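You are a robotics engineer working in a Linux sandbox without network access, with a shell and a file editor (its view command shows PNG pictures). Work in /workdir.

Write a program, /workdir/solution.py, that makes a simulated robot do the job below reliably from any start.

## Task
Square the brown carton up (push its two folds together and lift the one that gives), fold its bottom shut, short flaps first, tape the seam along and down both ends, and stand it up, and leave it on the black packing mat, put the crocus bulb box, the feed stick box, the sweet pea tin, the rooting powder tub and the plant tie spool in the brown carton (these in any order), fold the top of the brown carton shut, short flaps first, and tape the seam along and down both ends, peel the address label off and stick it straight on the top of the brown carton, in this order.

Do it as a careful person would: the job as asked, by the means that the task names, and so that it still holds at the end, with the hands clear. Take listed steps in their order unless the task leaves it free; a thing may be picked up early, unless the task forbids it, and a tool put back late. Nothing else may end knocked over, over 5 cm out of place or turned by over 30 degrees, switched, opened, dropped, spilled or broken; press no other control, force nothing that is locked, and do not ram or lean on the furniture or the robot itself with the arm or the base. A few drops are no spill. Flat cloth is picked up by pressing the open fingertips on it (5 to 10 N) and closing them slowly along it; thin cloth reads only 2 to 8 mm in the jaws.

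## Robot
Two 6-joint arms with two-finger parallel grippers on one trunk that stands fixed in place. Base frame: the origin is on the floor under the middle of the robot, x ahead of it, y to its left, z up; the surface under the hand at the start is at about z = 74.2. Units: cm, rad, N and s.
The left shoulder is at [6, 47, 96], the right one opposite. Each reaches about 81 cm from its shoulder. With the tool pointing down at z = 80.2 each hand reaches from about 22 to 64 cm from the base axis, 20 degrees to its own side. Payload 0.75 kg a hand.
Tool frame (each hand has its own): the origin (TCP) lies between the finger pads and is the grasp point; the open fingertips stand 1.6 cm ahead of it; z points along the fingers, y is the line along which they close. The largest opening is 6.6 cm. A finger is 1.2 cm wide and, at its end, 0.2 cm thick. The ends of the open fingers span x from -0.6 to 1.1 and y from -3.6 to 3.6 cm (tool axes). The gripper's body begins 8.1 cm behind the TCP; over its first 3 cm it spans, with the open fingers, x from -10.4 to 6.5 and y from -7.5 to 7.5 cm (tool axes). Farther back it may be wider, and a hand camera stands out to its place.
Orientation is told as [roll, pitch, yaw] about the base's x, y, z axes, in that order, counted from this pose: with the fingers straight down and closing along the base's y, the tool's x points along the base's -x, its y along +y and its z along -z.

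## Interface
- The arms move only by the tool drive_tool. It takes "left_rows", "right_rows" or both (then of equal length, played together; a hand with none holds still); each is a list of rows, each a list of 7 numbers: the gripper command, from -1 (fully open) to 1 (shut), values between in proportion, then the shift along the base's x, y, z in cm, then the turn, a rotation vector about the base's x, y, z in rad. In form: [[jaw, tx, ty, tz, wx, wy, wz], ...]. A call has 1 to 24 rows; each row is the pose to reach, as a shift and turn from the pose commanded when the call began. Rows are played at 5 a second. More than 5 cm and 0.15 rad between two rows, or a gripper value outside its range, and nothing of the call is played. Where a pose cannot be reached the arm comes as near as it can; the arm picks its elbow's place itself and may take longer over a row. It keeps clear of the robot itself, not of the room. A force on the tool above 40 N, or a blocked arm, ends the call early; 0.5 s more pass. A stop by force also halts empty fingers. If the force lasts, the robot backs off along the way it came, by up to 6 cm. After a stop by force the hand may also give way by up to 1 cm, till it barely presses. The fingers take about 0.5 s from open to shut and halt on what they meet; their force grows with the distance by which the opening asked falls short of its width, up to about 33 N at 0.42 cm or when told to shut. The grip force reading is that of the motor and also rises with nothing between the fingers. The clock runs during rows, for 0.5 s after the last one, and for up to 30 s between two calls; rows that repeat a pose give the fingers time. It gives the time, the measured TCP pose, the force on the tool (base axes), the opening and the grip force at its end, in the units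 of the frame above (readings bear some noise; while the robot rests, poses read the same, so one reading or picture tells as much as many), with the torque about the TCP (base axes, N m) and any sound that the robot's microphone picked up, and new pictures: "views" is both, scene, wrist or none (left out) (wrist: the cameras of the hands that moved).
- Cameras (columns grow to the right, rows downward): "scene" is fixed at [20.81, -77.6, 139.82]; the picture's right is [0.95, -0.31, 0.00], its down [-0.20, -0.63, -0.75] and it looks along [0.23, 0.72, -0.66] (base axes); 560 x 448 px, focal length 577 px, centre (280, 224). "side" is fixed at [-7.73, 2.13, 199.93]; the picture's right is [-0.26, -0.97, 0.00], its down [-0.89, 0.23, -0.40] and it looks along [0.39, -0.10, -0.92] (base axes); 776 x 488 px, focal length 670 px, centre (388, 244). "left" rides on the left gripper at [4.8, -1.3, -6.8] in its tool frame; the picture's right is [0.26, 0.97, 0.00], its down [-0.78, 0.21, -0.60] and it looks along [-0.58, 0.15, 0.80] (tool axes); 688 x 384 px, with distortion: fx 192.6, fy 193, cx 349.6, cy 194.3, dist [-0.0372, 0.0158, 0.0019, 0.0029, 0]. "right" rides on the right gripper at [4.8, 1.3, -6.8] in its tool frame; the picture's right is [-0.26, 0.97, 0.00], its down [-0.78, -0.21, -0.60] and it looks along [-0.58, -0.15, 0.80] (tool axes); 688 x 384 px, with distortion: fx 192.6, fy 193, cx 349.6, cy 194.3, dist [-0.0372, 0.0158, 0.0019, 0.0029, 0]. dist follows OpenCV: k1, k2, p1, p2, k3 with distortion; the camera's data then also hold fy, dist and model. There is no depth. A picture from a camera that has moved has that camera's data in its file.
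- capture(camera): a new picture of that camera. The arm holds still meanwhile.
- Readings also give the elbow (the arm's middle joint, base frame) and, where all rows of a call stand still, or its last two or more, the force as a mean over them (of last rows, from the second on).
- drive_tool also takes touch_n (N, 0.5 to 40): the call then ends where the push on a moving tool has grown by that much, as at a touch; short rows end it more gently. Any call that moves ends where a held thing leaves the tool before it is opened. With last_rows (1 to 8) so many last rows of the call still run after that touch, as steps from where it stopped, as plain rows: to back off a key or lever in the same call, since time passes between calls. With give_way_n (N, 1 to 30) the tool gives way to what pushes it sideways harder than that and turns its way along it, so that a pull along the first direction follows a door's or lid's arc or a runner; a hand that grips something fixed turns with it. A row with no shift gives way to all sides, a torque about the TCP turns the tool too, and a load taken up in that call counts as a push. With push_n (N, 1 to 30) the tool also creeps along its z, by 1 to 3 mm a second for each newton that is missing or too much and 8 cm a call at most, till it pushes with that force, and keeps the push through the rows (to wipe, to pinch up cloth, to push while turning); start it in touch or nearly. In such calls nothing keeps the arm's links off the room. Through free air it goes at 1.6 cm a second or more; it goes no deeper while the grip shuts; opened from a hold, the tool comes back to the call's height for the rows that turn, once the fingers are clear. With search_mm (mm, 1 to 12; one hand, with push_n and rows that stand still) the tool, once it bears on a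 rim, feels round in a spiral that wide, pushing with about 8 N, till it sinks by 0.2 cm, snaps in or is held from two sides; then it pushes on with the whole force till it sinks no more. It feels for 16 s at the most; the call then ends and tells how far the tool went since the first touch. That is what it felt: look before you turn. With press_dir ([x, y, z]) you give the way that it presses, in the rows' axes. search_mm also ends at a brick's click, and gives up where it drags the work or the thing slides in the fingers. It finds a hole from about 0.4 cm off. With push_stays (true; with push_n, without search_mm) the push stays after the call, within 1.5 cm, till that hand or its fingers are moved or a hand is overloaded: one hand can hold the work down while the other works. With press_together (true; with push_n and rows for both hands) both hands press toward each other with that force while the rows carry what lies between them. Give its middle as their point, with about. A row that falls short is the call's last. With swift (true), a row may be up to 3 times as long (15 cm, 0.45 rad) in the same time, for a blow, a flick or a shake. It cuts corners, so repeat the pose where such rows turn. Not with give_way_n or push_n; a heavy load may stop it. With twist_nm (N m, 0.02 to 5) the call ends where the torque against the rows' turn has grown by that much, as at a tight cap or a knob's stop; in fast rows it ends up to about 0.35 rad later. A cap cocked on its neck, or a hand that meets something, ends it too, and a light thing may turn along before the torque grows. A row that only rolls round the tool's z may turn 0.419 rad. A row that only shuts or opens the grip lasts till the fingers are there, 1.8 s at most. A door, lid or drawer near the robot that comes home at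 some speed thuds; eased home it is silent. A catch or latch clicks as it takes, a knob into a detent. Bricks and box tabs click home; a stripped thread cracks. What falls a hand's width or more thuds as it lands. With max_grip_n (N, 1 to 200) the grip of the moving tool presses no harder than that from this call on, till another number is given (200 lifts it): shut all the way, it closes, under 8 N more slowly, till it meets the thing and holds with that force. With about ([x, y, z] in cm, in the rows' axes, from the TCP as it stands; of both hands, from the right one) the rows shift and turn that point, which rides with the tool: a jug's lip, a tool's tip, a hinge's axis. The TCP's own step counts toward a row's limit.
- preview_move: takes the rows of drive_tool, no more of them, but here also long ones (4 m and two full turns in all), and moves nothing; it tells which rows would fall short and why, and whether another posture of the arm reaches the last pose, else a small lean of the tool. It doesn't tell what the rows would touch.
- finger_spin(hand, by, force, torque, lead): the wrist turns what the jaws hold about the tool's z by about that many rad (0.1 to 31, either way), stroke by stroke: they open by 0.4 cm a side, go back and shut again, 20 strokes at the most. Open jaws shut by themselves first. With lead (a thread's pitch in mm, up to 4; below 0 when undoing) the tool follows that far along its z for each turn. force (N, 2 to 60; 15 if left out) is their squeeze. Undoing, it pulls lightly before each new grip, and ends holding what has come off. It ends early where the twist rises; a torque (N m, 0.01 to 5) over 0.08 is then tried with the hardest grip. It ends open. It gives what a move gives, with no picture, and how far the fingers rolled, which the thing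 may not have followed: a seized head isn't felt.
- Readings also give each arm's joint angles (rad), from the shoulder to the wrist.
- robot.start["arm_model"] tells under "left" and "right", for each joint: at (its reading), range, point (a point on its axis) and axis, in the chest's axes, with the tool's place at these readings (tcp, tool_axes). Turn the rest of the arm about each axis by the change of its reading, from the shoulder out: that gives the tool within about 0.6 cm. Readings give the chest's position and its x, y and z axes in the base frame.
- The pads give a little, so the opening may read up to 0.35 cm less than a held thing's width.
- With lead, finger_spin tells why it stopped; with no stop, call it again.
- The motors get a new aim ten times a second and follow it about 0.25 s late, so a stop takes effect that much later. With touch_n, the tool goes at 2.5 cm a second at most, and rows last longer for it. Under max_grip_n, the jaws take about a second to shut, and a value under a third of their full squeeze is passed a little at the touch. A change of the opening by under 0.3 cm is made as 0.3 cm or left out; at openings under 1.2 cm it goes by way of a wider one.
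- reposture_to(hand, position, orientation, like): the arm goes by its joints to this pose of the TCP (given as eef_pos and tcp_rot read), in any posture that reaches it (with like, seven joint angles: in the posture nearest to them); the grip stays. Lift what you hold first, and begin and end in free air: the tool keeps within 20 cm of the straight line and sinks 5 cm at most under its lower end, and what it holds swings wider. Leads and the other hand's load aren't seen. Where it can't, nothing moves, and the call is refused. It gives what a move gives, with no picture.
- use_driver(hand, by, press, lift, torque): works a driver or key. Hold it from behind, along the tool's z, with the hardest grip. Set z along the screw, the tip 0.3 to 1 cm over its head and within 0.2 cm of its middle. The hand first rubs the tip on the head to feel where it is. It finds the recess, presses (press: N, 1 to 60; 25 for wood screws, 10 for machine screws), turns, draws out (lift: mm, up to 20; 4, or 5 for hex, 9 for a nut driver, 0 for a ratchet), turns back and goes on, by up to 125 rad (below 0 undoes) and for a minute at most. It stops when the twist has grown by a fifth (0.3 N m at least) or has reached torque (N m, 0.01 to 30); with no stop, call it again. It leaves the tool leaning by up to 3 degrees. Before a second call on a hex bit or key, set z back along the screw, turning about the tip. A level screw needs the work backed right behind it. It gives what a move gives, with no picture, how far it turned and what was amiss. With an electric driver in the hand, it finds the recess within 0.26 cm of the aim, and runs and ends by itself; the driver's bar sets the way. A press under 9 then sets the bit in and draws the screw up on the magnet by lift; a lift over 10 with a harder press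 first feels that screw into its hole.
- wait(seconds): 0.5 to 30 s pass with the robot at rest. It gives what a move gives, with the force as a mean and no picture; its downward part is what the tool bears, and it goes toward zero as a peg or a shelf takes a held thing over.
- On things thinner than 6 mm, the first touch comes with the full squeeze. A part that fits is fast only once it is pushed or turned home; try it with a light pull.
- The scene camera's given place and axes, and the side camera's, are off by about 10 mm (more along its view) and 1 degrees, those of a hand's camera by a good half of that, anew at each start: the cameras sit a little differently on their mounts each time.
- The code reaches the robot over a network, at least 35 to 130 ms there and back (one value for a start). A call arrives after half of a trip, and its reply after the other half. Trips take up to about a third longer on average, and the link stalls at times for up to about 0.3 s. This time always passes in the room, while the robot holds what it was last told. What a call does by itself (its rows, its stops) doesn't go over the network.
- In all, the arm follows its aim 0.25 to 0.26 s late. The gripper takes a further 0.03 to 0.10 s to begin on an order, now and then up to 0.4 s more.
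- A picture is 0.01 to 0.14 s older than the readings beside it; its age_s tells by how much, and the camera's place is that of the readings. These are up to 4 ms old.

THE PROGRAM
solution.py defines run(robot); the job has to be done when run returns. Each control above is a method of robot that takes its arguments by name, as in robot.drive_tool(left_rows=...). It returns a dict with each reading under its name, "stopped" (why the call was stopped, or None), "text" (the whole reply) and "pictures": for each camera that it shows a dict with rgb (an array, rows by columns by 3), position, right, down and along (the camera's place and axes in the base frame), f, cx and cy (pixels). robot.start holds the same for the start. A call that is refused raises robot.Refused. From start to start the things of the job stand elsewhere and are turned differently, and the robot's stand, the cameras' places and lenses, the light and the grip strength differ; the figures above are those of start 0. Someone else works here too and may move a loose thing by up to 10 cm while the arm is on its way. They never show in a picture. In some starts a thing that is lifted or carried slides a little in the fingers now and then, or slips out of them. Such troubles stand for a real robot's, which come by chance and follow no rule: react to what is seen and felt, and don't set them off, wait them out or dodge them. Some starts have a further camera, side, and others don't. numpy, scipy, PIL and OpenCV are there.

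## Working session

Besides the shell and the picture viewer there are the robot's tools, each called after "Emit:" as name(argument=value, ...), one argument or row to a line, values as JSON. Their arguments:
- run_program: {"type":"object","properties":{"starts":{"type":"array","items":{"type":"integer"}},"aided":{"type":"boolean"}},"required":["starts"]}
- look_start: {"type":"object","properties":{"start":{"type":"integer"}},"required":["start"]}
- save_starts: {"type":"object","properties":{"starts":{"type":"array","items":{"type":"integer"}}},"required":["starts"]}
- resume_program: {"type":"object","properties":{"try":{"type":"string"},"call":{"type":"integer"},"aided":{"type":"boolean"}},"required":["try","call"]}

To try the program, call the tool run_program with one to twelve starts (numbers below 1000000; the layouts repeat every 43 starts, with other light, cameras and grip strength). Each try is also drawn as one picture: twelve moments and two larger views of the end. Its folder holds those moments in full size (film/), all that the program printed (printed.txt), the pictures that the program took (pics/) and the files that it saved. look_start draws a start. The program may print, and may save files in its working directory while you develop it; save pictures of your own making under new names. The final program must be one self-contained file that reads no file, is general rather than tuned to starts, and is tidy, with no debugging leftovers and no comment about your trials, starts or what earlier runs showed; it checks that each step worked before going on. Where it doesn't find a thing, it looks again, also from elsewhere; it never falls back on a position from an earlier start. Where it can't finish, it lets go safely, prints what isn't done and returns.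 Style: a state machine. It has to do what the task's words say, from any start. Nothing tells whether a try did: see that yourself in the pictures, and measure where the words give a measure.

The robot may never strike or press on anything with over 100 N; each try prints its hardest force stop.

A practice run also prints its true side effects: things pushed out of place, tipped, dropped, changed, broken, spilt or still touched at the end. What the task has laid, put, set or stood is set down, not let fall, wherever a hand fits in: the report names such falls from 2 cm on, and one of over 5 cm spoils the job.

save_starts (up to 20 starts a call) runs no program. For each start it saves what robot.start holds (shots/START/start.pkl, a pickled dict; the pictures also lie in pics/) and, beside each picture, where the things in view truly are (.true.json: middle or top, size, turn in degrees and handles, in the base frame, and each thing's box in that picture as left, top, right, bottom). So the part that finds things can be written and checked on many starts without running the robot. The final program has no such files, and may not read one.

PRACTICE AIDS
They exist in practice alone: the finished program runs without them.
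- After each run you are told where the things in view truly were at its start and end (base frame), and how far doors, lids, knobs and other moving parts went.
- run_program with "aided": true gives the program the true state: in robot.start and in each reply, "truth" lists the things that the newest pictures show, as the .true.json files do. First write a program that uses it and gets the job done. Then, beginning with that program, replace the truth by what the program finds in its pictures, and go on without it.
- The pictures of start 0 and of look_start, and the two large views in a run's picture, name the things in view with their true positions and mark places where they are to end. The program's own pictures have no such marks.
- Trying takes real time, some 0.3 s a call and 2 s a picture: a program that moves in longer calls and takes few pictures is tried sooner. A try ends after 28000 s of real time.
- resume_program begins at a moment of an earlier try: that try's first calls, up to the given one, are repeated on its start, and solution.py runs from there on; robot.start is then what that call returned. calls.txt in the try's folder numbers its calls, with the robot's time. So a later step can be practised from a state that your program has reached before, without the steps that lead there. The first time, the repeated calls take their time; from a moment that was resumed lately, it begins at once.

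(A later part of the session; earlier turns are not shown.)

View /workdir/runs/111_start81/ends.png

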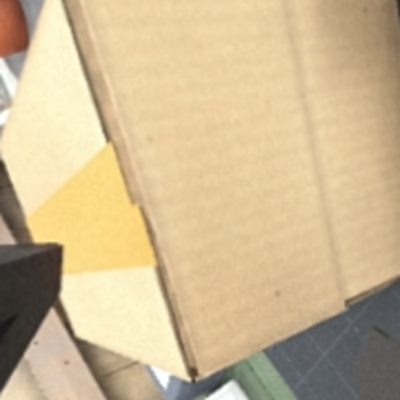

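```bash
cd /workdir && wc -l src/*.py && sed -n 1,430p src/70_job.py
```

```text
   169 src/10_geometry.py
   263 src/20_arms.py
   132 src/30_routes.py
   228 src/40_cameras.py
   172 src/50_vision.py
   199 src/60_things.py
   856 src/70_job.py
  2019 total
# ---------------------------------------------------------------------------- the job

SURVEY = [(34, 16, 100, 0, 0, 0), (25, 11, 106, -15, -20, 55), (24, 15, 94, -35, 15, 55), (33, 38, 98, -35, 25, 50),
          (30, 30, 104, 0, -15, 0), (32, 35, 108, 20, -25, -60), (34, 17, 93, 35, 20, -55), (28, 42, 102, 0, 0, -25)]
PITCHES = (0, -10, -20, 10, -30, 20, -40, -50)         # of a hand that takes a thing; below 0 toward its camera
ROLLS = (0, 10, -10, 18, -18)           # of that hand; a low box yields to it
TRIES = 6
FOLD_HEIGHTS = (0.2, 0.9), (0.3, 1.05), (0.1, 0.8), (0.35, 1.15)       # of the fingertips; the folds give only if pushed between the layers
HOVER, NEAR, FLOOR_Z = 5.0, 18.0, 75.0
SPLAYED = -40.0                         # how the long top flaps rest while the carton is packed
SLOTS = {'feed stick box': (3.4, 0.2, 16), 'crocus bulb box': (-3.0, 0.55, -12), 'sweet pea tin': (3.7, 2.75, 10),
         'rooting powder tub': (-2.8, 4.2, -5), 'plant tie spool': (3.2, 4.8, 5)}     # across, above the floor, hand's roll
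CLOSING_YAW = -45.0                     # of the seam, for which both hands reach all flaps
ROLLER, GUN_MIDDLE = vec(18.6, 3.36, -0.9), vec(8.6, -0.6, -0.9)       # of the gun in the hand, in tool axes
LABEL_BALLS = np.array([[0, -1, 5, 4], [0, -3, 8, 4]])
GUN_BALLS = np.array([[*ROLLER, 3.2], [15, 1, -.9, 3.5], [8.1, -2.3, -.9, 6.2], [-4.9, 0, -.9, 2.5], [-9, 0, -.9, 2]])


def gun_tool(yaw, tilt):
    """Tool axes that stand the gun on its roller over a seam at that yaw, the handle tilted to lead the way."""
    return frame(azimuth(yaw + 90), azimuth(yaw) * sin(tilt) - Z * cos(tilt))


def label_tool(yaw, dip=22.0):
    """Tool axes with the fingers one above the other, pointing along that yaw and a little down."""
    return leaning(-azimuth(yaw), 90 - dip, azimuth(yaw + 90))


def astride(thing, place, turn, pitch, roll=0.0):
    """A goal for the fingers on both sides of a thing that stands at place (x, y, yaw, z)."""
    x, y, yaw, z = place
    tool = about(Z, yaw + turn) @ about(X, roll) @ about(Y, pitch) @ DOWN
    return Goal(vec(x, y, z + max(0.8, thing.size[2] - 2, 0.3 + FULL_WIDTH / 2 * abs(sin(roll)))), tool)


def survey_goal(arm, x, y, z, roll, pitch, yaw):
    """A pose of the left hand, or its mirror image for the right one."""
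    s = -SIGN[arm.side]
    return Goal(vec(x, s * (y + 3) - 3, z), about(Z, s * yaw) @ about(X, s * roll) @ about(Y, pitch) @ DOWN, point=ZERO)


def furniture(mat):
    """What stands fixed round a mat that has its middle there."""
    return dict(table=Solid((60, 0, TABLE_Z - 10), (200, 300, 20.2)), stand=STAND, pole=Solid((-8, 0, 120), (10, 10, 90)),
                planter=Solids(Solid(mat + vec(18.5, 48, 25 + up + 25), (width, width, 50), round=True)
                               for up, width in ((0, 19), (5, 21.5), (10, 24))),
                leaflet=Solid(mat + vec(36.5, 19, 10.5), (10, 43, 31), about(Y, 30)))


class Job:
    """The state machine. Each state is a method that returns the name of the next one."""

    def __init__(self, link):
        self.robot = Robot(link)
        self.eyes = Eyes(self.robot)
        self.left, self.right = self.robot.arms
        self.mat, self.gun, self.label, self.carton = packing_mat(), TapeGun(), address_label(), flat_carton()
        self.goods = goods()            # those that are still to be packed
        self.in_hand = None             # (arm, thing, the goal at which it was taken)
        self.attempt = 0

    # ------------------------------------------------------------------------ looking

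    def note(self, thing):
        self.robot.room[thing.name] = thing.solid()

    def viewpoint(self, arm, target, turn=0.0, distance=35.0):
        """A goal from which the hand's camera sees the target from that arm's side."""
        sight = -unit(azimuth(-SIGN[arm.side] * (105 + turn)) + Z)
        return Goal(target - distance * sight, frame(sight, -X) @ about(Y, 15), point=self.eyes.mounts[arm.side][0])

    def look_at(self, target, turn=0.0, arms=None):
        """Take pictures with all cameras, those of the hands from the first viewpoint that is free."""
        robot, goals = self.robot, {}
        for arm, more in product(arms or robot.arms, (0, 25, 50, -25, 70)):
            goal = self.viewpoint(arm, target, turn + more)
            if arm not in goals and robot.clearance(arm, goal) > 1:
                goals[arm] = goal
        check(goals, 'there is no place to look from')
        robot.travel(goals)
        return self.eyes.look(*self.eyes.mounts)

    def search(self, thing, views):
        """Look for a thing all over the bench."""
        x, y = self.mat.pose[:2]
        taken = [self.robot.room[name] for name in ('carton', 'tape gun', 'feeder') if name != thing.name]
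        return thing.find(views, (22, x + 24, y - 42, y + 60), taken)

    def see(self, thing, views):
        """Look for a thing where it was, then round there, then anywhere."""
        seen = thing.track(views) or thing.track(views, spread=3) or self.search(thing, views)
        self.note(thing)
        return seen

    def locate(self, thing, arms=None):
        """Look at a thing, again and from elsewhere till it is seen."""
        for turn in (0, 25, -20, 10):
            before = thing.centre
            views = self.look_at(at_height(before, max(82, thing.base + thing.size[2] - 4)), turn, arms)
            if self.see(thing, views) and norm(thing.centre - before) < 5:
                return
        raise Failed('the %s is not to be seen' % thing.name)

    def park(self, *arms):
        self.robot.travel({arm: survey_goal(arm, *SURVEY[-1]) for arm in arms})

    # ------------------------------------------------------------------------ states

    def survey(self):
        """Look round, work out the true geometry of arms and cameras, and find all things."""
        robot, views = self.robot, []
        robot.room = dict(bench=Solid((60, 0, TABLE_Z), (200, 300, 20)), hanging=Solid((60, 36, 124), (30, 46, 52)),
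                          back=Solid((80, 0, 85), (46, 90, 40)), pole=Solid((-8, 0, 120), (10, 10, 90)))
        for arm in robot.arms:
            robot.reposture(arm, arm.p + Z, DOWN, 1)
        for pose in SURVEY:
            robot.travel({arm: survey_goal(arm, *pose) for arm in robot.arms})
            views += self.eyes.look(*SIGN)
        views += self.eyes.look(*(name for name in self.eyes.mounts if name not in SIGN))
        if min(map(self.eyes.calibrate(views).get, SIGN)) < 200:
            raise Failed('the cameras do not agree')
        views = views[:4] + views[8:10] + views[12:14] + views[16:]
        if not (self.carton.find(views, (22, 62, -45, 20))
                and self.mat.track(views, (*self.carton.pose[:2], 0), 5, rounds=20)):
            raise Failed('the carton is not to be seen on its mat')
        x, y = self.mat.pose[:2]
        if not (self.gun.find(views, (22, 72, y - 42, y - 10)) and self.label.find(views, (x + 12, x + 34, y - 26, y - 4))):
            raise Failed('the tape gun or the label is not to be seen')
        robot.room = furniture(vec(x, y, TABLE_Z))
        robot.room['feeder'] = Solid(self.label.centre + self.label.axes @ vec(1.9, 0, 0), (15.6, 13, 8), self.label.axes)
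        self.note(self.carton)
        self.note(self.gun)
        for thing in self.goods:
            if not self.search(thing, views):
                raise Failed('the %s is not to be seen' % thing.name)
            self.note(thing)
        self.spot = vec(max(37.5, x - 3.5), np.clip(-10, y - 8, y + 8), 0)
        self.stage = vec(max(27.5, x - 11.5), self.spot[1] + 23, TABLE_Z)
        return 'make_room'

    def at_fold(self, arm, pose, height=0.0, out=0.0, lean=14.0, along=0.0):
        """A goal for the edges of the left fingertips, or the right hand's outer pad, at a fold of the flat carton."""
        side = azimuth(pose[2] - 90 * SIGN[arm.side])
        place = vec(*pose[:2], MAT_Z + height) + (18.55 + out) * side
        if arm is self.left:
            return Goal(place, leaning(side, lean, -side), 5.3, TIP + 0.6 * X)
        return Goal(place + along * azimuth(pose[2]), leaning(side, 14, -azimuth(pose[2])), FULL_WIDTH, TIP - 3.3 * Y)

    def square_up(self):
        """Slide the flat carton to the middle of the mat, push its folds together and lift the right one."""
        robot, left, right = self.robot, self.left, self.right
        self.locate(self.carton)
        start, (x, y, _) = self.carton.pose, self.mat.pose

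        def room(pose, outs, *posture):
            return min(sum(min(robot.clearance(arm, self.at_fold(arm, pose, -0.5, out, *posture), ['table', 'carton']), 0.5)
                           for arm in robot.arms) for out in outs)

        lean, along = max(product(range(-1, 30, 3), (0, -2.4, 2.4)),
                          key=lambda posture: room(start, (0, 1.2), *posture) - abs(posture[0] - 8) / 100)
        end = max((vec(max(39, x - 2.5) + dx, y + dy, 0) for dx in (0, 2, -2) for dy in (0, -1, 1, -2, 2)),
                  key=lambda pose: room(pose, (0, 2), 14, along))
        heights = {}

        def squeeze(arm, share, force, lift=0.0, out=0.0):
            pose = start + (end - start) * share
            place, tool = self.at_fold(arm, pose, heights[arm], out, lean + (14 - lean) * share, along)[:2]
            inward = azimuth(pose[2] + 90 * SIGN[arm.side]) - SIGN[arm.side] * lift / 37 * Z
            return place + (vec(0, lift ** 2 / 74, lift) if arm is right else -0.04 * lift * Z), tool, force * inward

        def take_folds(share, above_mat):
            for height in (1.4, 0.7):
                heights.update({left: height, right: height})
                robot.move_both(lambda arm: [squeeze(arm, share, 0, out=0.9)], step=1.2)
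            robot.feel(robot.arms, -Z, 2.4)
            heights.update({arm: arm.at[2] - MAT_Z + height for arm, height in zip(robot.arms, above_mat)})
            robot.move_both(lambda arm: [(squeeze(arm, share, 0, out=0.9)[0] + 0.6 * Z,), squeeze(arm, share, 0, out=0.5)])
            robot.settle(*robot.arms, within=0.1)
            dbg('beside')
            robot.move_both(lambda arm: [squeeze(arm, share, 0), squeeze(arm, share, 4)], touching=True, step=0.4)
            dbg('touch %.2f' % norm(left.at - right.at))
            return norm(left.at - right.at)

        robot.travel({arm: self.at_fold(arm, start, 3.5, 0.9, lean, along) for arm in robot.arms}, gap=1.2)
        take_folds(0, (0.05, 0.55))
        heights[left] -= 0.3
        robot.move_both(lambda arm: [squeeze(arm, share, 4) for share in np.linspace(0, 1, 10)], touching=True)
        dbg('flat %.2f' % norm(left.at - right.at))
        check(norm(left.at - right.at) > 36.7, 'a finger slipped over a fold')
        self.carton.pose = end
        self.note(self.carton)
        for above_mat in FOLD_HEIGHTS:
            robot.move_both(lambda arm: [squeeze(arm, 1, 0), squeeze(arm, 1, 0, out=0.9)], touching=True, step=1)
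            flat = take_folds(1, above_mat)
            for force in range(6, 23, 2) if flat > 36.7 else ():
                robot.move_both(lambda arm: [squeeze(arm, 1, force, 5.3)], touching=True, step=0.6)
                given = flat - norm(left.at - right.at)
                if given > 0.4:
                    dbg('f%d %.2f' % (force, given))
                    check(given < 2, 'a finger slipped over a fold')
                    self.bend_over()
                    return 'stand_on_top'
            dbg('no')
            robot.move_both(lambda arm: [squeeze(arm, 1, 6)], touching=True, step=1)
        raise Failed('the fold did not give')

    def bend_over(self):
        """Lead the lifted fold on and well past upright, so that the tube springs back to square."""
        robot, left, right = self.robot, self.left, self.right
        first = at_height(left.at, left.wanted[2] + 0.35)
        pinned, x = first - Y * np.clip(first[1] + 9, 0, 9), right.wanted[0]

        def pin(angle):
            share = (cos(22) - cos(angle)) / (cos(22) - cos(70))
            return first + (pinned - first + 0.25 * Z) * share, leaning(Y, 14 + 11 * share, -Y)

        def corner(angle, down=0.0):
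            return vec(x, pin(min(angle, 70))[0][1] - 22 - 15 * cos(angle), MAT_Z + 0.35 + 15 * sin(angle) - down)

        robot.move_both(lambda arm: [(*pin(angle), -force * Y) if arm is left else (corner(angle), None, force * Y)
                                     for angle, force in zip(range(25, 71, 3), [6, 4, 3] + [1.5] * 13)], touching=True)
        dbg('70')
        robot.play({left: left.line(*[(pinned + (0.25 + share * 0.4) * Z, leaning(Y, 25 + 13 * share, -Y)) for share in np.linspace(0, 1, 8)]),
                    right: right.line(*[(corner(70 + 22 * share, 0.3 * share), leaning(-Y, 14 - 8 * share, -X), ZERO)
                                        for share in np.linspace(0, 1, 9)[1:]], (corner(92, 1.3),), step=2)})
        dbg('92')
        robot.move(left, (pinned + 2 * Y + 3 * Z, None, ZERO), (pinned + 12 * (Y + Z),))
        robot.move(right, *[(corner(*step),) for step in ((100, 1.3), (110, 1.1), (120, 0.9), (132, 0.8))], step=1, touching=True)
        dbg('132')
        robot.wait(6)
        robot.move(right, *[(corner(*step),) for step in ((120, 0.2), (110, 0), (100, -0.3))],
                   (corner(90, -3) - Y,), (corner(90, -8) - 12 * Y,), step=2)
        tube = Tube(vec(*(pinned - 11.2 * Y)[:2], 0, 90))
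        self.note(tube)
        self.locate(tube)
        check(abs(tube.pose[3] - 90) < 15, 'the carton does not stay square')
        self.carton = tube

    def stand_on_top(self):
        """Take the tube by a bottom flap and stand it on its top flaps."""
        robot, right, tube = self.robot, self.right, self.carton
        along, across = tube.axes.T[:2]
        grip, tool = tube.back_wall - 5.4 * along, frame(along, -across)
        robot.travel({self.left: survey_goal(self.left, *SURVEY[-1]),
                      right: Goal(grip - 10.5 * along + 2.2 * Z, tool, 6, ZERO)})
        robot.move(right, (grip - 4 * along + 2 * Z,), (grip - 2 * along,), (grip,), step=2)
        robot.settle(right)
        robot.set_opening(right, 0, rows=2)
        dbg('gripped')
        self.carton = carton = Carton(UPTURNED_RIM, (*self.spot[:2], CLOSING_YAW, 90 - tube.pose[3], 0, 0, 0, 0))
        end = carton.at(-7.7 * sin(carton.pose[3]), -7.7, 0.35)
        robot.move(right, (grip + 7 * Z,), (at_height(grip, 102) + 2 * Y, about(across, 35) @ tool),
                   (at_height(end, 102), frame(-Z, -carton.e)), (end + 2 * Z,), step=2.5)
        robot.move(right, (end + 0.7 * Z,), step=1)
        robot.move(right, (end - 0.1 * Z,), step=0.5, touching=True)
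        dbg('down')
        robot.set_opening(right, 3.3, rows=2)
        robot.shift(right, 11 * Z)
        self.note(carton)
        return 'fold_short_flaps'

    def fold_short_flaps(self):
        carton = self.carton
        self.locate(carton)
        for which in (0, 1):
            if carton.flaps[which] < 90:
                self.fold_short_flap(which)
                carton.flaps[which] = 45
                self.locate(carton)
                check(carton.flaps_seen[which] > 40, 'a short flap still stands')
                carton.flaps[which] = 90
        return 'seal'

    def fold_short_flap(self, which):
        """Press on the flap's edge with the sloping back of a finger, then pinch it against its wall."""
        robot, right, carton = self.robot, self.right, self.carton
        way, angle = (1, -1)[which], carton.flaps[which]
        out, hinge = way * azimuth(carton.pose[2] - carton.pose[3]), carton.at(11.15 * way)
        upright = frame(-Z, np.cross(out, Z) * way)

        def tool(lean):
            return about(np.cross(out, Z), lean) @ upright

        def on_edge(angle, force=0.0, up=0.0):
            edge = hinge + FLAP * (Z * cos(angle) - out * sin(angle))
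            return edge + 2.5 * (out * cos(24) - Z * sin(24)) + up * Z, tool(42), -force * (Z + 0.2 * out)

        robot.travel({right: Goal(*on_edge(angle - 5, 0, 3)[:2], FULL_WIDTH, TIP - 3.5 * Y * np.sign(upright[:, 1] @ out))})
        robot.move(right, on_edge(angle, 0, 1))
        robot.move(right, on_edge(angle), on_edge(angle + 2, 3.5),
                   *[on_edge(step, np.interp(step, (20, 40), (7, 4.2))) for step in np.arange(angle + 12, 62, 8)],
                   *[(hinge - 5.4 * out + up * Z, tool(lean), -4.9 * Z) for up, lean in ((1.5, 29), (0.7, 10), (0.1, 0))],
                   (hinge - 4.2 * out - 3 * Z, about(np.cross(Z, upright[:, 0]), 10) @ upright), step=1, touching=True)
        robot.set_opening(right, 1.7)
        dbg('pinched')
        robot.wait(5)
        robot.set_opening(right, 5.5)
        robot.shift(right, 12 * Z)

    def seal(self):
        """Fold the long flaps down, hold them, and tape the seam."""
        if self.attempt:
            self.carton.flaps[2:] = 20
            self.locate(self.carton)
            self.carton.flaps[2:] = np.clip(self.carton.flaps_seen[2:] - 15, SPLAYED, 20)
        self.fold_long_flaps()
        self.locate(self.carton, [self.right])
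        self.take_gun()
        self.tape_seam()
        return 'put_gun_away'

    def put_gun_away(self):
        if self.in_hand:
            self.robot.move(self.left, (None, None, ZERO), (self.left.wanted + 6 * self.carton.n + 5 * Z,))
            self.put_gun_back()
        return 'turn_over' if self.carton.rim == UPTURNED_RIM else 'slide_over'

    def fold_long_flaps(self):
        """Push the flaps down in turn, the other hand steadying the carton; then the left one holds both."""
        robot, left, right, carton = self.robot, self.left, self.right, self.carton
        e, n = carton.e, carton.n
        tools = {left: leaning(0.64 * n - 0.77 * e, 50, -0.77 * n - 0.64 * e) @ about(Z, -20), right: leaning(-n, 24, -n)}
        first = {left: carton.flaps[2], right: carton.flaps[3]}

        def on_flap(arm, angle, force=0.0, up=0.0, back=0.0, lever=5.8):
            out, late = -SIGN[arm.side] * n, np.clip((angle - 40) / 45, 0, 1)
            face = out * cos(angle) + Z * sin(angle)
            place = (carton.at(late * (1.2 if arm is right else -2.2), 0, 0.35 + up) + (7.7 + back) * out
                     + (lever - 1.3 * late) * (Z * cos(angle) - out * sin(angle)) + 0.5 * face)
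            return place, tools[arm], -force * (out * cos(angle - 20 + 20 * late) + Z * sin(angle - 20 + 20 * late))

        def pushing(arm):
            return [(angle, np.interp(angle, (first[arm], first[arm] + 15, 60, 90), (2, 6, 7, 12)))
                    for angle in np.linspace(first[arm], 90, 16)]

        def steadying(force=0.0, back=0.0):
            return on_flap(left, first[left], 0, 0, back, 2)[:2] + (-force * n,)

        robot.travel({arm: Goal(*on_flap(arm, first[arm] - 10, 0, 3, 3)[:2], opening)
                      for arm, opening in ((right, FULL_WIDTH), (left, 0))})
        robot.move_both(lambda arm: [steadying(0, 2) if arm is left else on_flap(right, first[right], 0, 0, 2)])
        robot.move_both(lambda arm: [steadying(force * np.interp(angle, (30, 85), (0.7, 0.15))) if arm is left else
                                     on_flap(right, angle, force) for angle, force in [(first[right], 0)] + pushing(right)],
                        touching=True)
        dbg('right down')
        carton.pose[:2] += n[:2] * np.clip((left.at - left.wanted) @ n, -2.5, 2.5)
        robot.move(left, steadying(0, 1), on_flap(left, first[left], 0, 0, 1),
                   *[on_flap(left, *step) for step in pushing(left)], touching=True)
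        dbg('down')
        robot.play({right: right.line((right.wanted + 2.5 * e,), step=1.5),
                    left: left.line(*[on_flap(left, *step) for step in ((88, 8), (86, 4), (80, 0), (70, 0, 0.5),
                                                                        (60, 0, 1, 1), (50, 0, 2, 2))])}, free=[left])
        robot.move(left, (carton.at(-5, 2, 7), leaning(-e, 48, -Z)), opening=FULL_WIDTH)
        robot.move(left, (carton.at(-5, 1, 3), None, -2 * Z), (carton.at(-5, 0, 0.55), None, -16 * Z), step=1, touching=True)
        robot.move(right, (None, None, ZERO), (right.wanted + 5 * Z - 3 * n,))
        dbg('held')
        carton.flaps[:] = 90
        self.note(carton)

    def turn_over(self):
        """Take the carton by two opposite corners, roll it over in the air and stand it on its taped bottom."""
        robot, carton = self.robot, self.carton
        self.locate(carton)
        start, end = carton.at(0, 0, -6.7), at_height(self.spot, MAT_Z + 7)
        top = vec(min(start[0], end[0], 38) - 1, (start[1] + end[1]) / 2, 94.5)
        over = about(carton.e - carton.n, 180) @ carton.axes
        landed = about(Z, CLOSING_YAW - carton.pose[2]) @ over

        def at_corner(arm, middle, axes, pitch, force=10.0, out=0.0):
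            e, n, up = axes.T
            corner, inward = SIGN[arm.side] * (HALF_LENGTH * e - HALF_WIDTH * n), SIGN[arm.side] * unit(n - e)
            return (middle + corner + inward * (3.3 - out - 0.6 * abs(sin(pitch))),
                    frame(inward * cos(pitch) - up * sin(pitch), up), -force * unit(corner))

        def hold(steps, **options):
            robot.move_both(lambda arm: [at_corner(arm, *step) for step in steps], touching=True, step=9, **options)

        robot.travel({arm: Goal(*at_corner(arm, start, carton.axes, 30, 0, 6)[:2]) for arm in robot.arms})
        robot.settle(*robot.arms)
        hold([(start, carton.axes, 30, 0, out) for out in (4, 2, 1.2, 0.6, 0.2)]
             + [(start, carton.axes, 30, force) for force in (2, 5, 8, 10, 10)])
        span = norm(self.left.at - self.right.at)
        dbg('held %.2f' % span)
        hold([(start + (top - start) * [t * t, t * t, t], carton.axes, 30 - 20 * t) for t in np.linspace(0, 1, 9)]
             + [(top, about(carton.e - carton.n, angle) @ carton.axes, 10 * cos(angle)) for angle in range(5, 181, 5)])
        dbg('rolled %.2f' % norm(self.left.at - self.right.at))
        hold([(end + (top - end) * [t * t, t * t, t], between((end, landed), (top, over), t)[1], 28 * t - 38)
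              for t in np.linspace(1, 0.04, 13)] + [(end - down * Z, landed, -38) for down in (0, 0.4, 0.8, 0.8)])
        dbg('landed %.2f' % norm(self.left.at - self.right.at))
        hold([(end + up * Z, landed, -38, force, out)
              for force, out, up in ((5, 0, -0.4), (0, 0, 0), (0, 1, 0), (0, 3, 0), (0, 5, 1), (0, 7, 4), (0, 8, 8), (0, 8, 12))])
        self.carton = Carton(UPRIGHT_RIM, (*end[:2], CLOSING_YAW + 90, 0, 0, 0, 0, 0))
        self.note(self.carton)
        return 'open_top'

    def open_top(self):
        """Bend the long top flaps outward, to make way for the hand."""
        robot, carton = self.robot, self.carton
        self.locate(carton)

        def in_flap(arm, angle, force=0.0, up=0.0):
            out = -SIGN[arm.side] * carton.n
            face = out * cos(angle) - Z * sin(angle)
            return (carton.at(0, 0, up) + 7.5 * out + 5.5 * (out * sin(angle) + Z * cos(angle)) - 0.6 * face,
                    leaning(out, 40, out), force * face)

        robot.travel({arm: Goal(*in_flap(arm, -25, 0, 6)[:2], 0) for arm in robot.arms})
        robot.settle(*robot.arms)
        robot.move_both(lambda arm: [in_flap(arm, -25), in_flap(arm, -10, 1)]
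                        + [in_flap(arm, angle, 2) for angle in np.linspace(0, 75, 9)], touching=True, step=1.5)
        dbg('splayed')
        robot.wait(2)
        robot.move_both(lambda arm: [in_flap(arm, 55, 0, 1), in_flap(arm, 20, 0, 3), in_flap(arm, 20, 0, 9)], step=2)
        carton.flaps[2:] = SPLAYED
        self.note(carton)
        self.locate(carton)
        check(carton.flaps_seen[2:].mean() < -15, 'the long top flaps are still in the way')
        return 'swing_round'

    def swing_round(self):
        """Take the carton by an end wall and turn it on the mat to where it is packed and shut."""
        robot, right, carton = self.robot, self.right, self.carton
        start, end = carton.pose[:3], vec(*self.spot[:2], CLOSING_YAW + 180)

        def on_wall(share, up):
            x, y, yaw = start + (end - start) * share
            return vec(x, y, carton.rim + up) - 11.2 * azimuth(yaw), leaning(-azimuth(yaw + 90), 12, azimuth(yaw + 90))

        robot.travel({self.left: survey_goal(self.left, *SURVEY[-1]), right: Goal(*on_wall(0, 10), 5)})
        robot.move(right, on_wall(0, -0.3))
```

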